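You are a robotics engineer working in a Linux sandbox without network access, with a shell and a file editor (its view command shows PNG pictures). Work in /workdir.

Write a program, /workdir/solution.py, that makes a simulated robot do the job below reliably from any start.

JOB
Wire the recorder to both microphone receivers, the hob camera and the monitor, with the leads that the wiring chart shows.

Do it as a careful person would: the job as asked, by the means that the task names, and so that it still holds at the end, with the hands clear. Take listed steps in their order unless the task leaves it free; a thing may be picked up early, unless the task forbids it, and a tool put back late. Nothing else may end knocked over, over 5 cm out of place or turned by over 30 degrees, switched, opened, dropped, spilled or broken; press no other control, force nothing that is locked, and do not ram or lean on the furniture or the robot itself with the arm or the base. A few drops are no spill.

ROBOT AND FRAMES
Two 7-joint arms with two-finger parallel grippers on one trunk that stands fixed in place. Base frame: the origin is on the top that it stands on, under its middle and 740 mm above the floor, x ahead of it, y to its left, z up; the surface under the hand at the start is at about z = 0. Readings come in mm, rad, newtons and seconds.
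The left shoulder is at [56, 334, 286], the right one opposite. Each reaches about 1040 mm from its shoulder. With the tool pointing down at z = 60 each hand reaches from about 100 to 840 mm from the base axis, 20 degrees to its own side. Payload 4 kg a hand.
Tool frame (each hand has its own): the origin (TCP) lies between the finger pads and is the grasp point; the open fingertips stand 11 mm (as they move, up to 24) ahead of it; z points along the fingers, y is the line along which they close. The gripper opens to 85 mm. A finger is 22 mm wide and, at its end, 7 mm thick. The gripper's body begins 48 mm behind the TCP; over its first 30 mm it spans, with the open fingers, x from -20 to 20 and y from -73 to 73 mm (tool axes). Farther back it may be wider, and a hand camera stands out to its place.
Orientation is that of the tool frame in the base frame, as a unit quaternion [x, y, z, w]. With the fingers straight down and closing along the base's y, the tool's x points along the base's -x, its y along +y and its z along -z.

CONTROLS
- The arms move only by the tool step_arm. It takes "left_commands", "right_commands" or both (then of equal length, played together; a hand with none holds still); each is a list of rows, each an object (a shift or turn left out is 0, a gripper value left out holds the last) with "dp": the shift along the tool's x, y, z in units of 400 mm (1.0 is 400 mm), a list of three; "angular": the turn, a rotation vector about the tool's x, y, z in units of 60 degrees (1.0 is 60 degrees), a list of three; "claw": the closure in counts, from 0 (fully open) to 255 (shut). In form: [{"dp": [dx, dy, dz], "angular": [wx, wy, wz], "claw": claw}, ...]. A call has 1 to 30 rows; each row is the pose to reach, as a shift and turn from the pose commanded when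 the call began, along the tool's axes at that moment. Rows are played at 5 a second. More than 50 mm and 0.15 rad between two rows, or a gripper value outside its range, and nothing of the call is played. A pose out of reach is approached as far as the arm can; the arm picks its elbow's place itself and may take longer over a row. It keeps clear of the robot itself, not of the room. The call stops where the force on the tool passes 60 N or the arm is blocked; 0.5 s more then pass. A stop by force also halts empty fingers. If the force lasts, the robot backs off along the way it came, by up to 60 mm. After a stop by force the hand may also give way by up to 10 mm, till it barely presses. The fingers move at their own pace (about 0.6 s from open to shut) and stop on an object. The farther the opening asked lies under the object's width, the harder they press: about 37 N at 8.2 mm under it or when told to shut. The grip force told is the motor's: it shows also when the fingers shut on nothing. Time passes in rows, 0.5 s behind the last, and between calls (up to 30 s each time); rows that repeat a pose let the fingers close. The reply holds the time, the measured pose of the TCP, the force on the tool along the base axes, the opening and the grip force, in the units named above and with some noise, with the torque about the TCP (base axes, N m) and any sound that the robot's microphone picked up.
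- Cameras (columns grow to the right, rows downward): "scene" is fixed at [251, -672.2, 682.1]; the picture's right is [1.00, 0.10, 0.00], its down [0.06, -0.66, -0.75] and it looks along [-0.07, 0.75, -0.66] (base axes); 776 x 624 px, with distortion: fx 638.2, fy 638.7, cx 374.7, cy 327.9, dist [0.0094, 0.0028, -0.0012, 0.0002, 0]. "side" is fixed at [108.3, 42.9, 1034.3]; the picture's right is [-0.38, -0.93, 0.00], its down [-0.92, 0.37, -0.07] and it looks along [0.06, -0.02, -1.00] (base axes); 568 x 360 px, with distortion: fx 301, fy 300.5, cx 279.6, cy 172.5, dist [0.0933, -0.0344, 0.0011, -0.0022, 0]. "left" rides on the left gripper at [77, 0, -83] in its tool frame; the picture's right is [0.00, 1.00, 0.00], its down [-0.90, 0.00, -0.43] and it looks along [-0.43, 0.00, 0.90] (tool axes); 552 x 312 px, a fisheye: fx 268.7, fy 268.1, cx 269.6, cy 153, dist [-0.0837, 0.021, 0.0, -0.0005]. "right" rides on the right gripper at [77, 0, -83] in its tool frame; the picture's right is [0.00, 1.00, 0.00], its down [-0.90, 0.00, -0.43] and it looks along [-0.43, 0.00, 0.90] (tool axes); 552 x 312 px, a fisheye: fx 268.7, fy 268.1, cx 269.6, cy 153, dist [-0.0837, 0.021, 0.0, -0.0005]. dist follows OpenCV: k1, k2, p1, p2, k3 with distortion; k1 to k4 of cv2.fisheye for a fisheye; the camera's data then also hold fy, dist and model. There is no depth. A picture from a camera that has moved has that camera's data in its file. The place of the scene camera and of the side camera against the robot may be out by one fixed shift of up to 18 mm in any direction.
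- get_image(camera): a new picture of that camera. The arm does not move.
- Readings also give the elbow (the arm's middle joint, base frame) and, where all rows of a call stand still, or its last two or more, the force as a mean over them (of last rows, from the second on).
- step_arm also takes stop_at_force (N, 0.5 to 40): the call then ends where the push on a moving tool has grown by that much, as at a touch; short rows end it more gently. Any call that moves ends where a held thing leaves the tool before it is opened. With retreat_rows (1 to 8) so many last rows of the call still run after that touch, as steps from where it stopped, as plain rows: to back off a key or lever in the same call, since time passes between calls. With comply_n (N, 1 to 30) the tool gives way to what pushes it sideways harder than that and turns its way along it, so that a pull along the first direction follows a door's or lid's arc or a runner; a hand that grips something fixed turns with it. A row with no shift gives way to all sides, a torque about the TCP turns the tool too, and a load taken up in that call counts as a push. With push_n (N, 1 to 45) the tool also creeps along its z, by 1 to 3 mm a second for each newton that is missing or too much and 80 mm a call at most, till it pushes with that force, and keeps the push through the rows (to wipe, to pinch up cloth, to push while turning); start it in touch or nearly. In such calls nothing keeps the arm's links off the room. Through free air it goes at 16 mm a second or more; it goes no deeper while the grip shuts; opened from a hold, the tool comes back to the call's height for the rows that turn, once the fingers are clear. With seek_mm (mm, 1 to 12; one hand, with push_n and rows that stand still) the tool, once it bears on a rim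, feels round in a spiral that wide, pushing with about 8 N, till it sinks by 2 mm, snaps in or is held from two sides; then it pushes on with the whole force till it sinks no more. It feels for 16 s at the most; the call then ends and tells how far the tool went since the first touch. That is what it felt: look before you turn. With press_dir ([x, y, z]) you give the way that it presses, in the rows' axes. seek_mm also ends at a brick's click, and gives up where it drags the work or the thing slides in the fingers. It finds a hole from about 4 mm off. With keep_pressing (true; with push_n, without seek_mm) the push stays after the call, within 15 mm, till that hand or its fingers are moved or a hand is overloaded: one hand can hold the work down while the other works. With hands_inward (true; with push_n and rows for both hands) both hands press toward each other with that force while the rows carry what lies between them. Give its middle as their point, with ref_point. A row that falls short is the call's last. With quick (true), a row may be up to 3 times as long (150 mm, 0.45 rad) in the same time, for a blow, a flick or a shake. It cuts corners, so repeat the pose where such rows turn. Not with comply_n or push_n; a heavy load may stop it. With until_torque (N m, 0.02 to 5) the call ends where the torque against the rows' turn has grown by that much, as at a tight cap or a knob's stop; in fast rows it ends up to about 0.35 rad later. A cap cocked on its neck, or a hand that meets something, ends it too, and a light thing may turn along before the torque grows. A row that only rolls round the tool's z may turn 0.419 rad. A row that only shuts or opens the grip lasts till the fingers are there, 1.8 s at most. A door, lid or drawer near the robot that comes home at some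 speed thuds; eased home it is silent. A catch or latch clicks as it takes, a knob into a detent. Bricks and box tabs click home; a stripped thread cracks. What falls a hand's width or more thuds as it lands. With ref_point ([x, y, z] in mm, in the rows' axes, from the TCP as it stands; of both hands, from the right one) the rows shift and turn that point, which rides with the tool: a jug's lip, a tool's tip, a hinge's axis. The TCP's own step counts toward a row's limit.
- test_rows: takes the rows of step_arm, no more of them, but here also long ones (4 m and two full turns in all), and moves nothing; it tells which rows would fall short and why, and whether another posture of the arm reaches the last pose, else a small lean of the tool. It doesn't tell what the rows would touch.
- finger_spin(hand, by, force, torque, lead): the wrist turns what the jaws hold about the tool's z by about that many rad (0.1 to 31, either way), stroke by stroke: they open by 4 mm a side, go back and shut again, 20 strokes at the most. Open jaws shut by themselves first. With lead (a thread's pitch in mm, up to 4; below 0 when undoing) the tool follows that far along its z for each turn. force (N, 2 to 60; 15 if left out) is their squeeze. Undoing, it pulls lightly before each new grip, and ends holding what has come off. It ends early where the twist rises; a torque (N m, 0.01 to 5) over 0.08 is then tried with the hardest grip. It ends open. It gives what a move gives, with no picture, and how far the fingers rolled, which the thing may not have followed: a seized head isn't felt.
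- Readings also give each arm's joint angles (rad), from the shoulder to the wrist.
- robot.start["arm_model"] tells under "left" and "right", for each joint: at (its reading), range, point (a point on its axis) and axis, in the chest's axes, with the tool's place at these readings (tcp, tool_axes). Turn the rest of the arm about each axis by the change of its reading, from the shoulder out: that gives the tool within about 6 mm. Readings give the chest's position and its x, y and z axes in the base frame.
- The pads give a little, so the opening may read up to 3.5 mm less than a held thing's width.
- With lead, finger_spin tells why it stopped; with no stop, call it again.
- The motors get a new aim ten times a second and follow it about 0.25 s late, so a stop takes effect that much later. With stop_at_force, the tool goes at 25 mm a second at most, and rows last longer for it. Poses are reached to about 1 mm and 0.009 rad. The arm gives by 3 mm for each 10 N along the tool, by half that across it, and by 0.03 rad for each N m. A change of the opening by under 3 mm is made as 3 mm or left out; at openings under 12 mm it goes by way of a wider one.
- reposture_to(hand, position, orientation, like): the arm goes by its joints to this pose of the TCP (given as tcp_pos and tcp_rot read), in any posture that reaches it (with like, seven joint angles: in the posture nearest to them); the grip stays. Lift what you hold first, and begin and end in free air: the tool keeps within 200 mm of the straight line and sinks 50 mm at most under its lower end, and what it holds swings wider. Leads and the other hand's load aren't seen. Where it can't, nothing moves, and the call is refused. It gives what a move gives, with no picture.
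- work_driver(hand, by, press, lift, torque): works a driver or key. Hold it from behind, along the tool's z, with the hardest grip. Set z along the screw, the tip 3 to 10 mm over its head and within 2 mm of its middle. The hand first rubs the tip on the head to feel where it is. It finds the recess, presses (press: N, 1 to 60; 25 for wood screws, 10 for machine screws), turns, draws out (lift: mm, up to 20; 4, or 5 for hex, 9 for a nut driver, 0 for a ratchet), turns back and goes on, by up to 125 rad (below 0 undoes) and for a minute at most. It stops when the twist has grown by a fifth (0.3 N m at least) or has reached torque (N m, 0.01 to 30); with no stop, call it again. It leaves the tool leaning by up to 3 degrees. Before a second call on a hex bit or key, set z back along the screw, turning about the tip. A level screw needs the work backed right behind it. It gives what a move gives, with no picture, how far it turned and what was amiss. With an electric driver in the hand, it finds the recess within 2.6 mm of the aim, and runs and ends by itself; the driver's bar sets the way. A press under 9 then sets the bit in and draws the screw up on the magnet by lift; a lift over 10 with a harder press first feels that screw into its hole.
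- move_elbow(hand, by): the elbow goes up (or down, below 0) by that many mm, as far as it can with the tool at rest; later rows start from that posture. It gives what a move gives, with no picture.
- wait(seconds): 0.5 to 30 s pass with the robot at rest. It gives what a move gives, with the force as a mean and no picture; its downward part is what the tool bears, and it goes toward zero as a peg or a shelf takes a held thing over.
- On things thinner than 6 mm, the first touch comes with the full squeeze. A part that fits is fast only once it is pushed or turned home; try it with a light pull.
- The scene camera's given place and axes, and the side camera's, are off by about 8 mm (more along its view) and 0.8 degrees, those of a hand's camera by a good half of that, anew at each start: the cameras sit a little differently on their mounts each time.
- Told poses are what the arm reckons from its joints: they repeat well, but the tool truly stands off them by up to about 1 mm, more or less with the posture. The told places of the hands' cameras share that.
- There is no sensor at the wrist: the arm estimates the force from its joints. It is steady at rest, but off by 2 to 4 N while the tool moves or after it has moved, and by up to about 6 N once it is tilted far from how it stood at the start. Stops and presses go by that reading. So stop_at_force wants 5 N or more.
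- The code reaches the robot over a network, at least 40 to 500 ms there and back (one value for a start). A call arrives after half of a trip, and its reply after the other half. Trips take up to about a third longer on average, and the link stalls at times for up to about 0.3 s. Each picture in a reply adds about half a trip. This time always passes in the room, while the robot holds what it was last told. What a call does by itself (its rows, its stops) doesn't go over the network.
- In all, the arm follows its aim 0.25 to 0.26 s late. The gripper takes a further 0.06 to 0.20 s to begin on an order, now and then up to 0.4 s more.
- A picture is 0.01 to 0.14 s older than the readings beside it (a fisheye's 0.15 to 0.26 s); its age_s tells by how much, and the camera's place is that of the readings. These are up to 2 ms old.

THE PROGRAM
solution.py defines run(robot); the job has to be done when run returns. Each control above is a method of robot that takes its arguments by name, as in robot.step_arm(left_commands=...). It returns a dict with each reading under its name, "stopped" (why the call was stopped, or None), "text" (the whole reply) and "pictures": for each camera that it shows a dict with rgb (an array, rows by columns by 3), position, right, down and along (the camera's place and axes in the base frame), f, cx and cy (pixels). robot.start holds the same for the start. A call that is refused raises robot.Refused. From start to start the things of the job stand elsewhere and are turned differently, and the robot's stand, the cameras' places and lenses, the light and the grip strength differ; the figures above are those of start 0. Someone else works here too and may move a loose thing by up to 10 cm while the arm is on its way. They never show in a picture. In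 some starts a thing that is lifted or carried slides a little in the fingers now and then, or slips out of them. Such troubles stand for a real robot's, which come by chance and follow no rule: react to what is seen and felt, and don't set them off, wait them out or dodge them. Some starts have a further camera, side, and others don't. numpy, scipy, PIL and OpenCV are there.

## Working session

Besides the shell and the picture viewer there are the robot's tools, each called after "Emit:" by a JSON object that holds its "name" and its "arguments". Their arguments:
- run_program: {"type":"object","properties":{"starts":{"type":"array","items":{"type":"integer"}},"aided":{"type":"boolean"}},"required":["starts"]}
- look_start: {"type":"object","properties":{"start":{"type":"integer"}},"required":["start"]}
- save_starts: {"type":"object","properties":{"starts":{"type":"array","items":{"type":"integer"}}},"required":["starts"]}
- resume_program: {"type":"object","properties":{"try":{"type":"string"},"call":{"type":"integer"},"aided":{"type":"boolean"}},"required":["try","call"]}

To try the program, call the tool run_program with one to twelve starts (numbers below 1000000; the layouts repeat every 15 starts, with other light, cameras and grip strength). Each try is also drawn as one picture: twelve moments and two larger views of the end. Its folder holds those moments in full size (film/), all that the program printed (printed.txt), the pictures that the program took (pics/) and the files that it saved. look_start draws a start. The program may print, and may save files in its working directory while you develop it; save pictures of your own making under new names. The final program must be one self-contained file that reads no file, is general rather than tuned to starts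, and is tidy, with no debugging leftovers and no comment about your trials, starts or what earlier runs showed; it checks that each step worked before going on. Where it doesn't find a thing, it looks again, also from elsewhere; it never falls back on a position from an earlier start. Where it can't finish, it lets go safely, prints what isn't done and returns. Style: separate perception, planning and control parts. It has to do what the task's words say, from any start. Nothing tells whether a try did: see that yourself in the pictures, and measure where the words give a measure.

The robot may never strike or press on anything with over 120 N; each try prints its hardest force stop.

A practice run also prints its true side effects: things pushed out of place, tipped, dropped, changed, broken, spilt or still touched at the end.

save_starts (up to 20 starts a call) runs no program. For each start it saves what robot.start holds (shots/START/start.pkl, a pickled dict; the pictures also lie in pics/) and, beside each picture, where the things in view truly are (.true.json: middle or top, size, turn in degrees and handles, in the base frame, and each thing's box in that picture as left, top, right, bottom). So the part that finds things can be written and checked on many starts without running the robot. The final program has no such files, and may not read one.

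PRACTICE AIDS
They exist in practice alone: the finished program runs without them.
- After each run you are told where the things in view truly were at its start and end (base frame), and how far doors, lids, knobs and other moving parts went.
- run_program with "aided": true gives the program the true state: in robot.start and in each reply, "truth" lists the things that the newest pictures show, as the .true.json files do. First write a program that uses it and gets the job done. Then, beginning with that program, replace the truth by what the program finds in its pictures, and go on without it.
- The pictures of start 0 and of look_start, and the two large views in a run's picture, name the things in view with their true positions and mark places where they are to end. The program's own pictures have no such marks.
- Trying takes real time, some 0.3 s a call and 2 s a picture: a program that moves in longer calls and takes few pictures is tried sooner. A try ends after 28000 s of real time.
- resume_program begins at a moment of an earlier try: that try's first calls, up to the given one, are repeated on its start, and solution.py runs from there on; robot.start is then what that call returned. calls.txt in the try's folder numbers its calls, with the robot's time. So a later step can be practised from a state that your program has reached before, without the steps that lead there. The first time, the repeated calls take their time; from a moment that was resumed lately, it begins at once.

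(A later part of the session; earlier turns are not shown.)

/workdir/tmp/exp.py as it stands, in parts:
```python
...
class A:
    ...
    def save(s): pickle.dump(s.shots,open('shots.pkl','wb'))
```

View /workdir/runs/030_start179/film.png

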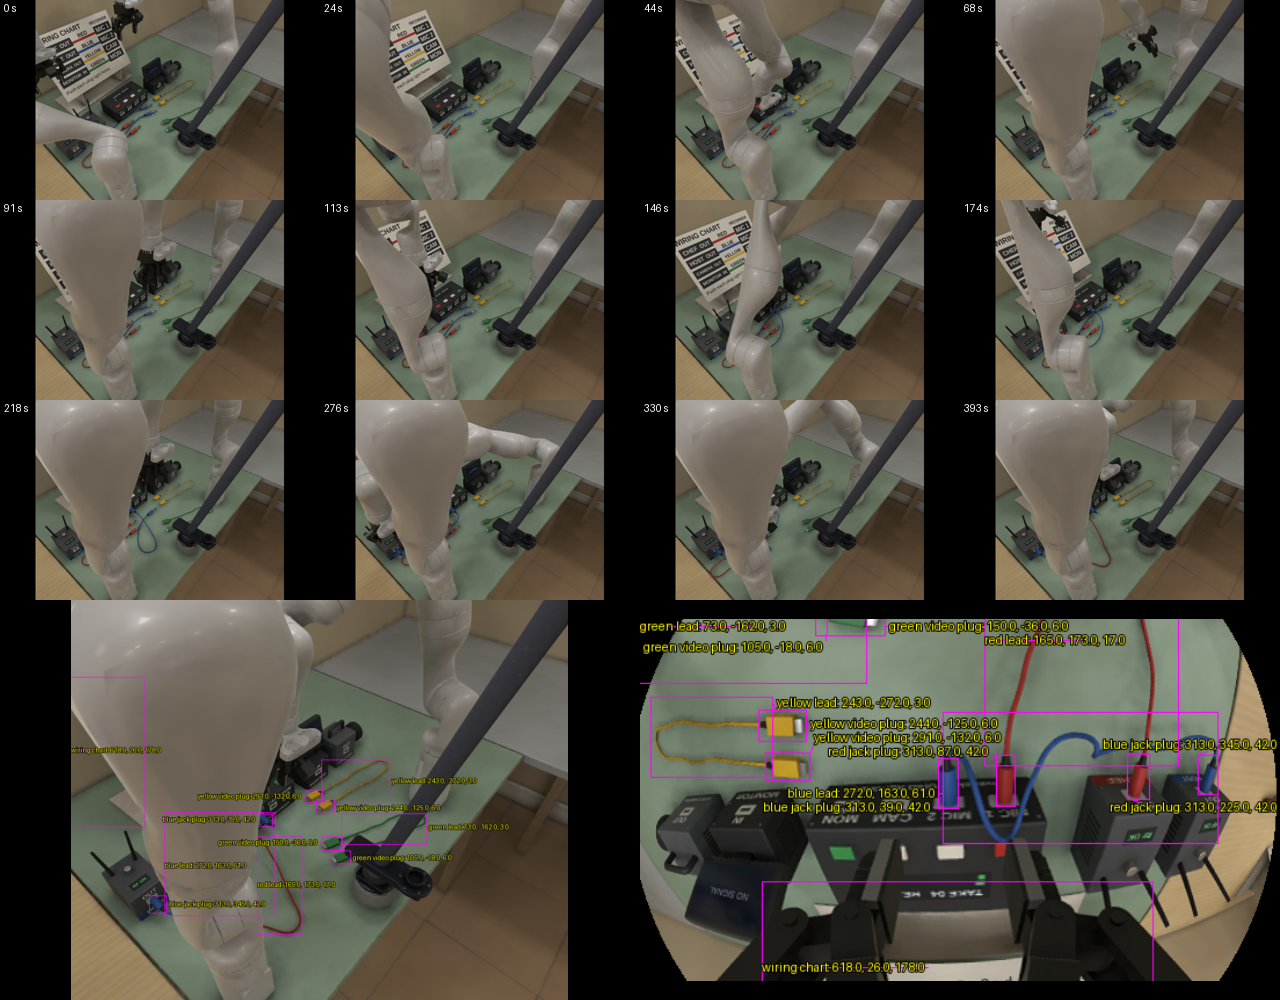

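```bash
cd /workdir && python3 -c "
from PIL import Image
a=Image.open('runs/030_start179/pics/248_scene.png').convert('RGB')
b=Image.open('runs/030_start179/pics/249_side.png').convert('RGB')
c=Image.open('runs/030_start179/pics/250_right.png').convert('RGB')
d=Image.open('runs/029_start179/pics/244_right.png').convert('RGB')
b=b.resize((int(b.width*1.6),int(b.height*1.6)),Image.LANCZOS)
c=c.resize((828,468),Image.LANCZOS); d=d.resize((828,468),Image.LANCZOS)
o=Image.new('RGB',(1700,1110))
o.paste(a,(0,0)); o.paste(b,(785,0)); o.paste(d,(0,635)); o.paste(c,(840,635))
o.save('tmp/stop179.png')
"; cat tmp/dev.py | head -60; ls tmp | tr '\n' ' '
```

```text
import pickle,time,sys,glob,os
os.system(f'cat /workdir/src/[1-5]*.py > /workdir/tmp/m{os.getpid()}.tmp; mv /workdir/tmp/m{os.getpid()}.tmp /workdir/tmp/main.py')
sys.path.insert(0,'/workdir/tmp')
from main import *
import main
np.set_printoptions(precision=2,suppress=True,linewidth=180)
def load(run):
    d=glob.glob(f'/workdir/runs/{run}*')[0]
    return pickle.load(open(d+'/log.pkl','rb'))
def tool(r,s): return frame(r[s+'_tcp_pos'],Rotation.from_quat(r[s+'_tcp_rot']).as_matrix())
def pictures(log):
    out={}; last=log[0][2]; cams={s:Camera(last['pictures'][s],tool(last,s)) for s in SIDES}
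    for i,(n,kw,r) in enumerate(log):
        if n=='get_image':
            s=kw['camera']; p=Picture(r['pictures'][s]['rgb'],cams[s],tool(last,s)); p.reading=last; p.n=i; p.side=s; out[i]=p
        elif isinstance(r,dict) and 'clock' in r: last=r
    return out
def truth(start):
    import json
    T={}
    for f in glob.glob(f'/workdir/shots/{start%15}/pics/*.true.json'):
        for t in json.load(open(f))['things']:
            if 'plug' in t['name']:
                h=rad(t['yaw']+90); back=10 if 'jack' in t['name'] else -0.5
                T[(t['name'].split()[0],t['centre'][0]-back*np.cos(h),t['centre'][1]-back*np.sin(h))]=wrap(h)
    return [(*k,v) for k,v in T.items()]
def show(ims,cols,scale=1,gain=1.0):
    from mont import mont
    mont([np.ascontiguousarray(np.clip(i,0,255).astype(np.uint8)[...,::-1] if i.ndim==3 else np.dstack([np.clip(i,0,255).astype(np.uint8)]*3)) for i in ims],cols,scale,'/workdir/tmp/v.png',gain)
def surveyed(run):
    P=list(pictures(load(run)).values())
    k=[i for i,p in enumerate(P) if i>5 and p.eye[2]>350 and abs(p.tool[2,2])>.95][0]
    S=[p for p in P[:k] if abs(p.tool[2,2])>.62]
    d=glob.glob(f'/workdir/runs/{run}*')[0]+'/survey.pkl'
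    if os.path.exists(d):
        cams,poses=pickle.load(open(d,'rb'))
        for p in P: p.camera.mount,p.camera.ground=cams[p.side]
        return P,{n:Socket(JACK if r else VIDEO,T,[]) for n,(r,T) in poses.items()}
    N=name_sockets(locate_sockets([s for p in S for s in find_plates(p)])); measure_ground(S,N)
    pickle.dump(({p.side:(p.camera.mount,p.camera.ground) for p in P},{n:(s.shape.round,s.pose) for n,s in N.items()}),open(d,'wb'))
    return P,N
def draw(p,blocks,k=3,gain=1.6):
    im=np.clip(cv2.resize(p.rgb,None,fx=k,fy=k,interpolation=cv2.INTER_CUBIC)*gain,0,255).astype(np.uint8)
    for x,y,top,hx,hy,r,h,bot in blocks:
        if hy>500: continue
        T=shift(x,y,0)@turn('z',h); hx+=r; hy+=r
        c=np.array([[-hx,-hy],[hx,-hy],[hx,hy],[-hx,hy],[-hx,-hy]])
        L=[(np.r_[a,top],np.r_[b,top]) for a,b in zip(c,c[1:])]+[(np.r_[a,max(bot,0)],np.r_[a,top]) for a in c[[0,3]]]
        for a,b in L:
            cv2.polylines(im,[np.int32((p.project(place(T,np.linspace(a,b,10)))+.5)*k-.5)],False,(255,0,255),1)
    return im
SH=dict(red=JACK,blue=JACK,yellow=VIDEO,green=VIDEO); ROWS=dict(zip(SH,CHART_ROWS))
def describe(m):
    if m is None: return 'NONE'
    g=m.path[GRASP]; e=m.path[-1]; hd=lambda T:np.degrees(np.arctan2(-T[0,1],T[1,1])+0)
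    return f"{m.cost:.1f} {m.side} {'cable' if m.width<6 else 'body'} plug{m.plug.place.round()} h{np.degrees(heading_of(m.plug.pose)):.0f} spot{m.spot.round()} hand{hd(g):.0f} tilt{np.degrees(np.arcsin(-g[2,0])):.0f} open{m.opening:.0f} -> {m.socket or e[:2,3].round()} h{hd(e):.0f} q{m.posture.round(1)}"
__pycache__ a.py allov.py before_wrap.py cam.py describe.py dev.py e1.py end155.png exp.py final_v7.py kin.py lay.py m.py m2.py main.py mont.py o1.txt o2.txt ov.py pr.sh recorder.py scene0.png scene1.png scene2.png scene3.png sf.py sg.py side.png sm.py sp.py stop179.png survey_exp.py t.py t1.py t10.py t11.py t12.py t13.py t2.py t20.py t21.py t22.py t3.py t30.py t31.py t32.py t33.py t34.py t35.py t36.py t37.py t38.py t39.py t4.py t40.py t9.py v.png v1.png v2.png 
```

View /workdir/tmp/stop179.png

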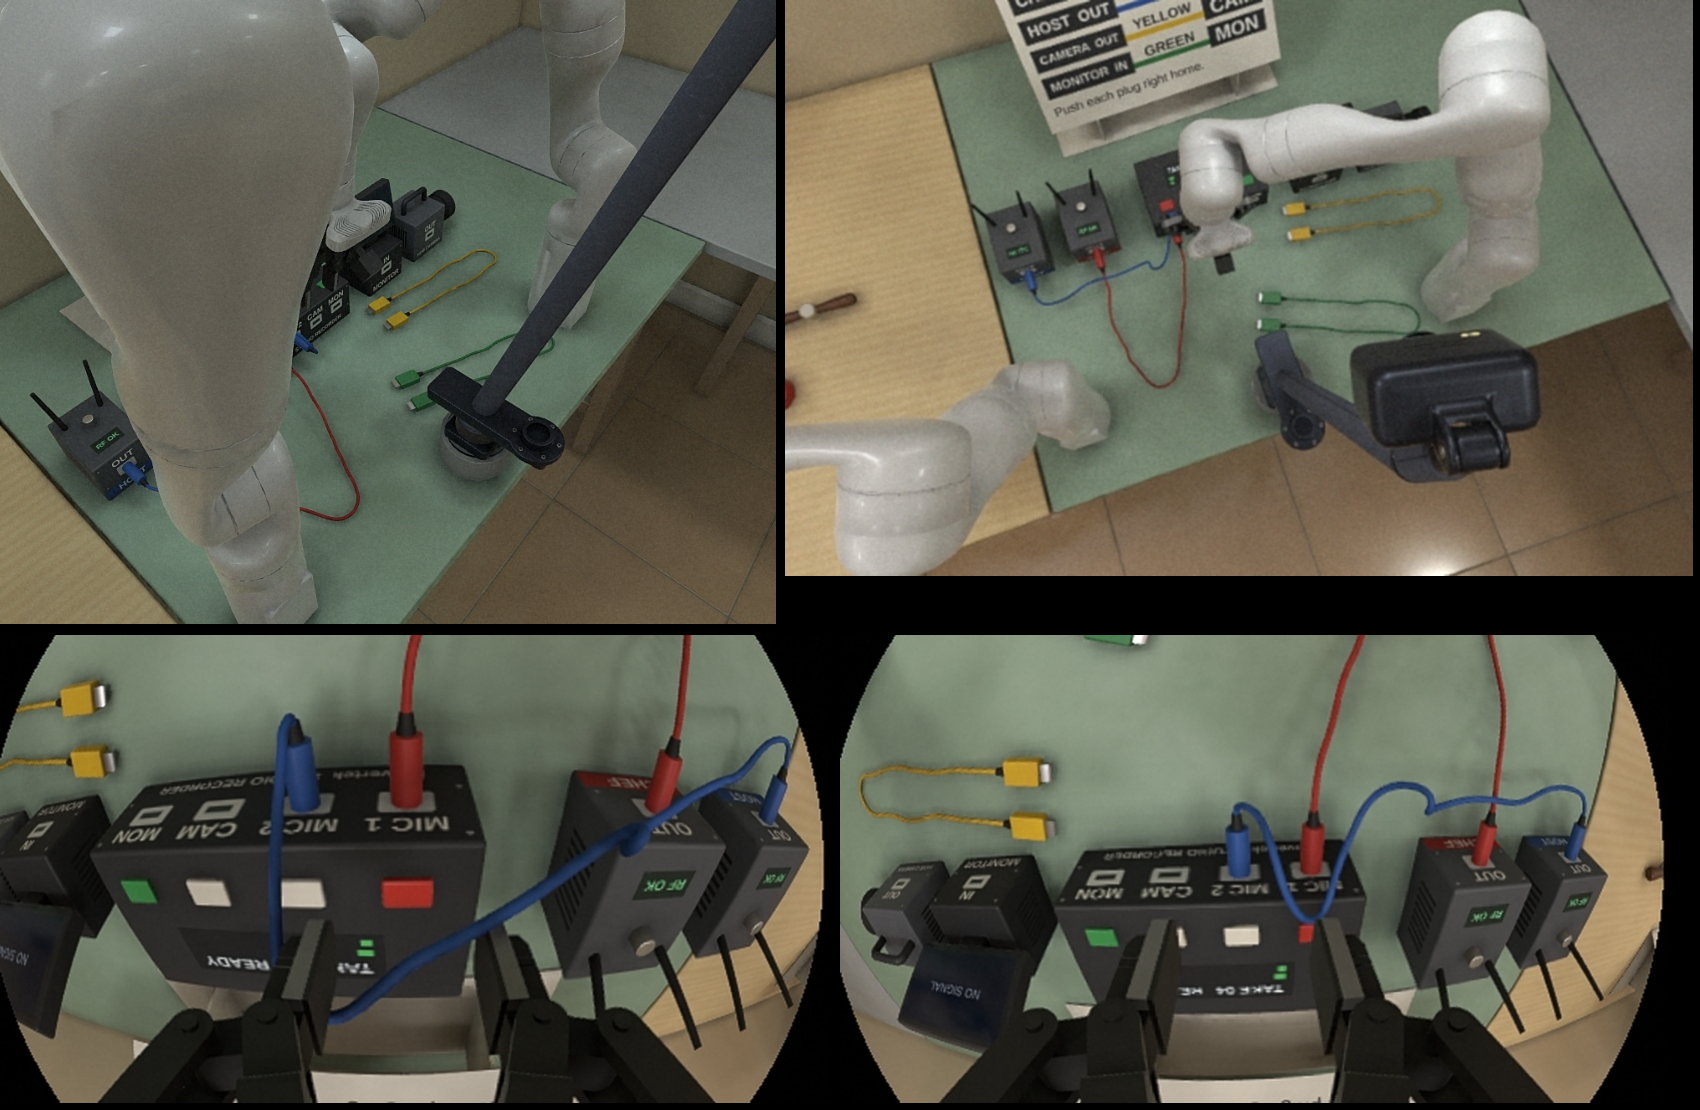

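```bash
cd /workdir && cat > tmp/mm.py <<'E'
import sys
from PIL import Image
out=sys.argv[1]; cols=int(sys.argv[2]); s=float(sys.argv[3])
ims=[Image.open(f).convert('RGB') for f in sys.argv[4:]]
w,h=ims[0].size
W,H=int(w*s),int(h*s)
o=Image.new('RGB',(cols*W,-(-len(ims)//cols)*H))
for i,m in enumerate(ims): o.paste(m.resize((W,H),Image.LANCZOS),((i%cols)*W,(i//cols)*H))
o.save(out)
E
P=runs/029_start179/pics; python3 tmp/mm.py tmp/v.png 2 1.5 $P/215_right.png $P/223_right.png $P/226_right.png $P/236_right.png; cat src/3c_moves.py | sed -n 1,330p
```

```text
# ======================================================================================
# Planning: how to take a plug and where to bring it
# ======================================================================================

CARRY_HEIGHT = 68       # of a plug's axis, over the plugs that are already seated
STAND_OFF = 14          # of a plug's tip from its socket
TOW_LIFT = 17
FINGER_CLEARANCE = 0.7  # over the table
CRAMPED = 75            # a plug that is nearer to the devices than this is hard to take
HOVER, ABOVE, GRASP = 0, 2, 3   # places in a move's path


@dataclass
class Move:
    """One grasp and what follows it. The path ends in a socket, or where the thing is laid down again."""
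    cost: float
    side: str
    posture: np.ndarray     # at the start of the path
    path: np.ndarray        # tool poses
    opening: float          # of the fingers before the grasp
    width: float            # of what they shut on
    leeway: tuple           # how much less or more they may hold
    release: float          # their opening afterwards
    plug: Plug
    held: np.ndarray        # the tool's pose in the frame of the plug, where it holds that by its body
    socket: str

    @property
    def spot(self):
        return place(self.path[GRASP], [[0, 0, FINGERTIP]])[0, :2]


class Options(dict):
    """Named arrays with one entry for each option; one of them is its cost."""

    def __getattr__(self, name):
        return self[name]

    def __len__(self):
        return len(self["cost"])

    def pick(self, which):
        return Options({name: values[which] for name, values in self.items()})

    def cheapest(self, count, limit=np.inf):
        order = np.argsort(self.cost, kind="stable")[:count]
        return self.pick(order[self.cost[order] < limit])

    def times(self, **ranges):
        """Every option with every combination of the further values."""
        index, *values = grid(np.arange(len(self)), *ranges.values())
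        return Options(self.pick(index), **dict(zip(ranges, values)))


def combinations(**ranges):
    return Options(cost=np.zeros(1)).times(**ranges)


def hold(height, lean, backward=0):
    """The tool pose that reaches down to the table round a thing at the origin, which lies that high over it.

    The fingers lean toward the thing's x axis; the camera is behind them or, with backward, before them.
    """
    depth, tilt = height - FINGER_CLEARANCE, lean * (1 - 2 * backward)
    slope = np.maximum(np.tan(np.abs(tilt)), 1e-6)
    pad_middle = np.sign(tilt) * (np.minimum(depth / slope, 2 * FINGER_HALF) - depth * slope) / 2
    lowest_corner = shift(-np.sign(tilt) * FINGER_HALF, 0, -FINGERTIP)
    return turn("z", np.pi * backward) @ shift(-pad_middle, 0, -depth) @ pointing_down(0, tilt) @ lowest_corner


def plug_blocks(shape, pose):
    z = pose[2, 3]
    return [block_at(pose, -BODY_HALF, BODY_HALF, shape.width / 2, z + shape.height / 2, bottom=z - shape.height / 2),
            block_at(pose, BODY_HALF, BODY_HALF + shape.tip_length, shape.tip_width / 2, z + 3, bottom=z - 3),
            block_at(pose, -BODY_HALF - RELIEF, -BODY_HALF, 4, z + 4, bottom=z - 4)]


def plug_balls(shape, poses):
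    """Middles and radii of balls along plugs at the poses, from the sleeve to the tip."""
    tips = BODY_HALF + np.array([0.35, 0.7, 1]) * (shape.tip_length - shape.tip_width / 2)
    return (place(poses, [(x, 0, 0) for x in (-24, -8, 8, *tips)]),
            np.array([5, *[shape.width / 2] * 2, *[shape.tip_width / 2] * 3]))


def level_gap(points, centres, radii, most=30.0):
    """How far a set of balls (..., n, 3) keeps from the points, as seen from above."""
    distances = KDTree(points[:, :2]).query(centres[..., :2], k=[3], distance_upper_bound=most + np.max(radii))[0]
    return np.minimum(distances[..., 0] - radii, most).min(axis=-1, initial=most)


def finger_gap(points, grasps, between):
    """How far a cable's points keep from the open fingers and, if asked, from the room between them."""
    spots = place(grasps.grasp, [[0, 0, FINGERTIP]])[:, 0]
    points = points[KDTree(spots[:, :2]).query(points[:, :2])[0] < 60]
    x, y, z = np.moveaxis(place(inverse(grasps.grasp), np.vstack([points, np.full((4, 3), 1e4)])), -1, 0)
    outward = np.abs(y) - grasps.opening[:, None] / 2
    off = np.maximum.reduce([np.abs(x) - FINGER_HALF, z - FINGERTIP, outward - 7 - 0.3 * np.maximum(10 - z, 0)])
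    return np.partition(off if between else np.maximum(off, -outward), 3)[:, 3] - CABLE_RADIUS


def straightened(home, jammed, socket):
    """The tool's pose at home for a plug that jammed as it had turned in the fingers.

    A jack's pin was in the hole at the jammed pose, which tells where it points from its body's middle.
    A video plug is taken to point down, as it does when its tail lay on a cable.
    """
    seat, reach = socket.pose @ shift(-BODY_HALF), BODY_HALF + socket.shape.tip_length
    if not socket.shape.round:
        return seat @ shift(reach) @ turn("y", -rad(6)) @ shift(-reach) @ inverse(seat) @ home
    body = jammed @ inverse(home) @ seat
    depth = place(inverse(socket.pose) @ body, [[reach, 0, 0]])[0, 0]
    x, y, z = place(inverse(body) @ socket.pose, [[depth, 0, 0]])[0]
    return seat @ shift(0, -y, 0) @ turn("y", np.clip(np.arctan2(z, x), -0.15, 0.15)) @ inverse(seat) @ home


def shortfall(gaps, least, wanted, weight):
    """The cost of passing closer than wanted; under the least gap it can't be done."""
    return np.where(gaps < least, np.inf, weight * np.clip((wanted - gaps) / (wanted - least), 0, 1))


def tilt_cost(lean):
    """Leaning back a little holds a plug best and keeps the hand off the devices."""
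    return np.interp(np.degrees(lean), (-40, -10, 0, 10, 15, 20, 30, 40), (2.0, 0.7, 0.3, 0, 0.05, 0.2, 0.8, 1.6))


class Grasper:
    """Lists the ways to take one plug, by its body or by its cable, with what is in the hand's way as costs.

    A grasp's own awkwardness is part of its cost. Its anchor is the pose of the thing once it is held.
    """

    def __init__(self, plug, table, solid, failed, near):
        self.plug = plug
        self.solid = solid
        self.failed = failed
        self.near = near
        self.loose = [part for other in table.plugs for part in plug_blocks(other.shape, other.pose)]
        self.cables = table.cable_points()
        self.foreign = table.cable_points(without=plug)
        self.guesswork = 0 if plug.sure else 6

    def across(self):
        """Grasps across the plug's body. One that is askew turns the plug as the fingers shut, or holds it so."""
        plug, shape = self.plug, self.plug.shape
        grasps = combinations(
            askew=rad(np.arange(-45, 46, 15)), lean=rad([-40, -30, -20, -10, 0, 5, 10, 15, 20, 30, 40]),
            backward=(0, 1), along=(-4, -9, 2, 9, 31) if shape.round else (-4, -9, 2, 9), play=(13, 8))
        askew, lean, along = grasps.askew, grasps.lean, grasps.along
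        depth = 10 if shape is VIDEO_ON_EDGE else shape.height
        grasps["held"] = shift(along, 0, (shape.height - depth) / 2) @ hold(depth / 2, lean, grasps.backward)
        grasps["anchor"] = plug.pose @ shift(along) @ turn("z", askew) @ shift(-along)
        grasps["grasp"] = grasps.anchor @ grasps.held
        grasps["width"] = np.where(along > BODY_HALF, shape.tip_width, shape.width)
        grasps["opening"] = (grasps.width + grasps.play + 2 * FINGER_HALF * np.abs(np.sin(askew))) / np.cos(askew)
        grasps["under"] = np.full(len(grasps), 2.5)
        grasps["over"] = np.where(askew == 0, 1.8, grasps.opening - grasps.width - 2)
        grasps["awkward"] = (tilt_cost(lean) + 0.8 * grasps.backward + np.minimum(0.1 * np.abs(along + 4), 1.6)
                             + np.interp(np.abs(askew), rad([0, 15, 45]), (0, 0.9, 3.2)) + 0.08 * (13 - grasps.play)
                             + self.guesswork)
        jammed = (askew != 0) & (gap(self.solid, *plug_balls(shape, grasps.anchor)) < 3)
        weak = (shape is VIDEO_ON_EDGE) & (np.abs(lean) > rad(25))
        grasps = self._rate(grasps.pick((grasps.opening < 64) & ~jammed & ~weak)).cheapest(None)
        kinds = np.column_stack([grasps.askew, grasps.lean, grasps.backward, grasps.along < 5])
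        return grasps.pick(np.unique(kinds, axis=0, return_index=True)[1])

    def end_to_end(self):
        """Grasps of a video plug between its tip and a rear corner; they need no room at its side."""
        plug, slant = self.plug, rad(8)
        grasps = combinations(side=(-1, 1), lean=rad([0, 6, 12]), backward=(0, 1), width=(44.5,), opening=(55,),
                              under=(25,), over=(8,))
        corner = shift(-BODY_HALF, 5.8 * grasps.side) @ turn("z", -grasps.side * (slant + np.pi / 2))
        pad = hold(plug.shape.height / 2, grasps.lean, grasps.backward)
        edge = place(pad, [(way * FINGER_HALF, 0, FINGERTIP) for way in (-1, 1)])[..., 0].max(axis=1)
        grasps["held"] = corner @ shift(-edge, grasps.side * (grasps.width / 2 - 0.7)) @ pad
        grasps["anchor"] = np.tile(plug.pose, (len(grasps), 1, 1))
        grasps["grasp"] = grasps.anchor @ grasps.held
        grasps["awkward"] = 3 + 0.3 * grasps.backward + 3 * grasps.lean + self.guesswork
        return self._rate(grasps)

    def by_cable(self):
        cable = self.plug.cable
        grasps = combinations(index=np.arange(2, len(cable) - 2, 3), askew=rad([-45, -25, 0, 25, 45]),
                              lean=rad([-33, -22, -10, 0, 10, 22, 33]), backward=(0, 1),
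                              width=(2 * CABLE_RADIUS,), under=(2.5,), over=(0.6,))
        index, askew = grasps.index, grasps.askew
        forward = cable[index - 2] - cable[index + 2]
        heading = np.arctan2(forward[:, 1], forward[:, 0])
        grasps["anchor"] = shift(*cable[index].T, CABLE_RADIUS) @ turn("z", heading + askew)
        grasps["grasp"] = grasps.anchor @ hold(CABLE_RADIUS, grasps.lean, grasps.backward)
        grasps["opening"] = (20 + 14 * np.abs(np.sin(askew))) / np.cos(askew)
        grasps["awkward"] = (0.8 + 1.2 * askew ** 2 + 5 * grasps.lean ** 2 + 0.2 * grasps.backward
                             + index * CABLE_STEP / 120)
        return self._rate(grasps)

    def _rate(self, grasps):
        """Adds to the grasps' costs what is in the hand's way, and drops those that can't be done."""
        if self.near is not None:
            grasps = grasps.pick(np.linalg.norm(grasps.anchor[:, :2, 3] - self.near, axis=1) < 45)
        balls = hand_balls(grasps.grasp, grasps.opening)
        grasps["cost"] = (grasps.awkward + shortfall(gap(self.solid, balls, HAND_RADII), 3, 12, 1.5)
                          + shortfall((balls[..., 2] - HAND_RADII)[:, BULK].min(axis=1), 8, 15, 0.5)
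                          + shortfall(gap(self.loose, balls[:, TIPS], HAND_RADII[TIPS]), 1, 5, 1.2))
        grasps = grasps.pick(np.isfinite(grasps.cost))
        if len(grasps) and not self.plug.socket:
            cable_gap = np.minimum(finger_gap(self.cables, grasps, False) + 1, finger_gap(self.foreign, grasps, True))
            grasps["cost"] = grasps.cost + np.interp(cable_gap, (-4, -1, 1, 4), (8, 2.5, 0.7, 0))
        for failed in self.failed:
            step = inverse(failed) @ grasps.grasp
            same_place, same_turn = np.linalg.norm(step[:, :3, 3], axis=1) < 15, np.trace(step, axis1=1, axis2=2) > 3.9
            grasps["cost"] = grasps.cost + same_place * (1 + 1.2 * same_turn)
        return grasps


class MovePlanner:
    """Chooses the next move for a lead.

    A plug goes straight into a socket where that can be done. Otherwise it is first brought
    to a better place, by its body or, where the fingers have no room there, by its cable.
    One that stands on its edge is laid flat, and one that is only part way in is put in anew.
    """
    DETOUR = 4.0        # the cost of bringing a plug to a better place first

    def __init__(self, room, table, sockets):
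        self.room = room
        self.table = table
        self.sockets = sockets
        self.failed = []            # grasps that did not work
        self.dead_ends = {colour: [] for colour in table.shapes}    # poses that its plugs had to be moved from
        self.crossed = {}           # for a lead whose ends were laid crosswise: the way from the lower plug
                                    # to the upper one, and whether that was the left one before

    def best_move(self, plugs, names, starts, near=None, make_way=()):
        """The cheapest move for one of the plugs and one of the named sockets, or None.

        starts gives each arm's posture and what its use costs. With near, the arm already
        hovers over that spot: the move begins at its posture, and with a grasp close by.
        With make_way, the plug is to be taken away from before those sockets, but its lead is not to be finished.
        """
        self.solid = self.room.fixed() + [part for plug in self.table.inserted.values() if plug not in plugs
                                          for part in plug_blocks(plug.shape, plug.pose)]
        self.lanes = [block_at(self.sockets[name].pose, -150, 0, 45, 50) for name in make_way]
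        self.starts, self.near, self.best = starts, near, None
        graspers = [Grasper(plug, self.table, self.solid, self.failed, near) for plug in plugs]
        across = {grasper.plug: grasper.across() for grasper in graspers}
        for plug, grasps in across.items():
            if plug.socket:
                self._consider(plug, self._out_and_in(plug, grasps), plug.socket)
            elif plug.shape is not VIDEO_ON_EDGE and (not make_way or len(names) == 2):
                for name in names:
                    self._consider(plug, self._into_socket(plug, grasps, name, names), name)
        for grasper in [grasper for grasper in graspers if not grasper.plug.socket]:
            plug = grasper.plug
            for grasps in [across[plug], grasper.end_to_end()] if plug.shape is VIDEO else [across[plug]]:
                if len(grasps) and self._limit(plug) > self.DETOUR:
                    self._consider(plug, self._to_better_place(plug, grasps, names))
            if self._limit(plug) > self.DETOUR + 1 and len(pinches := grasper.by_cable()):
                self._consider(plug, self._tows(plug, pinches, names))
        return self.best

    def way_back(self, move, pose):
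        """Tool poses that take what the hand holds back along its way, the last one down on the table.

        A plug is laid on the best place near that way; a cable is let down where it is.
        """
        way = move.path[GRASP + 1:-1]
        way = way[np.argmin(np.linalg.norm(way[:, :3, 3] - pose[:3, 3], axis=1))::-1]
        if move.held is None:
            return [pose, shift(z=move.path[GRASP][2, 3] - pose[2, 3]) @ pose]
        index, back = grid(np.arange(len(way)), (15, 40, 65))
        over = shift(-back) @ way[index]
        down = shift(z=move.plug.shape.height / 2 - (over @ inverse(move.held))[:, 2, 3]) @ over
        steps = np.stack([over, (over + down) / 2, down], axis=1)
        clearance = gap(self.solid, hand_balls(steps, move.opening), HAND_RADII).min(axis=1)
        costs = (np.minimum(self._readiness(move.plug, down @ inverse(move.held), list(self.sockets)), 20)
                 + 0.1 * index + back / 100 + shortfall(clearance, 3, 12, 2)
                 + np.where(self.room.arms[move.side].in_reach(steps).all(axis=1), 0, np.inf))
        best = np.argmin(costs)
        if not np.isfinite(costs[best]):
            return [*way, move.path[GRASP]]
        return [*way[:index[best] + 1], over[best], down[best]]

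    def note_failure(self, move):
        self.failed.append(move.path[GRASP])
        if move.held is not None and not move.socket:
            self.dead_ends[move.plug.colour].append(move.path[-1] @ inverse(move.held))

    def note_shift(self, move, pose):
        """Remembers that the plug was brought elsewhere on the table, by a hand that is now at the pose."""
        plug, twin = move.plug, self._loose_twin(move.plug)
        self.dead_ends[plug.colour].append(plug.pose)
        moved = shift(*(pose - move.path[GRASP])[:2, 3]) @ plug.pose
        if twin and (self._is_upper(plug) or self._crosses(plug, moved)):
            self.crossed[plug.colour] = moved[:2, 3] - twin.place, self._is_left(plug)

    # ---- a lead's two plugs

    def _loose_twin(self, plug):
        twin = self.table.twin(plug)
        return None if twin is None or twin.socket or plug.socket else twin

    def _crosses(self, plug, poses):
        """Whether the plug would lie on or beyond its twin's axis at the poses."""
        twin = self._loose_twin(plug)
        beside = twin.pose[:2, 1] * np.sign((plug.place - twin.place) @ twin.pose[:2, 1])
        return (poses[..., :2, 3] - twin.place) @ beside < 15

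    def _is_upper(self, plug):
        if plug.colour not in self.crossed:
            return False
        return (plug.place - self._loose_twin(plug).place) @ self.crossed[plug.colour][0] > 0

    def _is_left(self, plug):
        """Whether this is the left one of the two plugs, or was so before they were crossed."""
        if plug.colour in self.crossed:
            return self._is_upper(plug) == self.crossed[plug.colour][1]
        twin = self._loose_twin(plug)
        return (plug.place - twin.place) @ (plug.pose[:2, 1] + twin.pose[:2, 1]) > 0

    def _out_of_turn(self, plug):
        """Of crossed ends the upper is to go first, or it would be lifted along. Otherwise the plug nearer
        the devices is, or the other's cable would come to hang over it."""
        twin = self._loose_twin(plug)
        if twin and plug.colour in self.crossed:
            return 0 if self._is_upper(plug) else 10
        if twin is None or twin.place[0] < plug.place[0] + 10:
            return 0
        return np.interp(self.table.ground.front - twin.place[0], (CRAMPED - 15, CRAMPED + 45), (9, 2))
```

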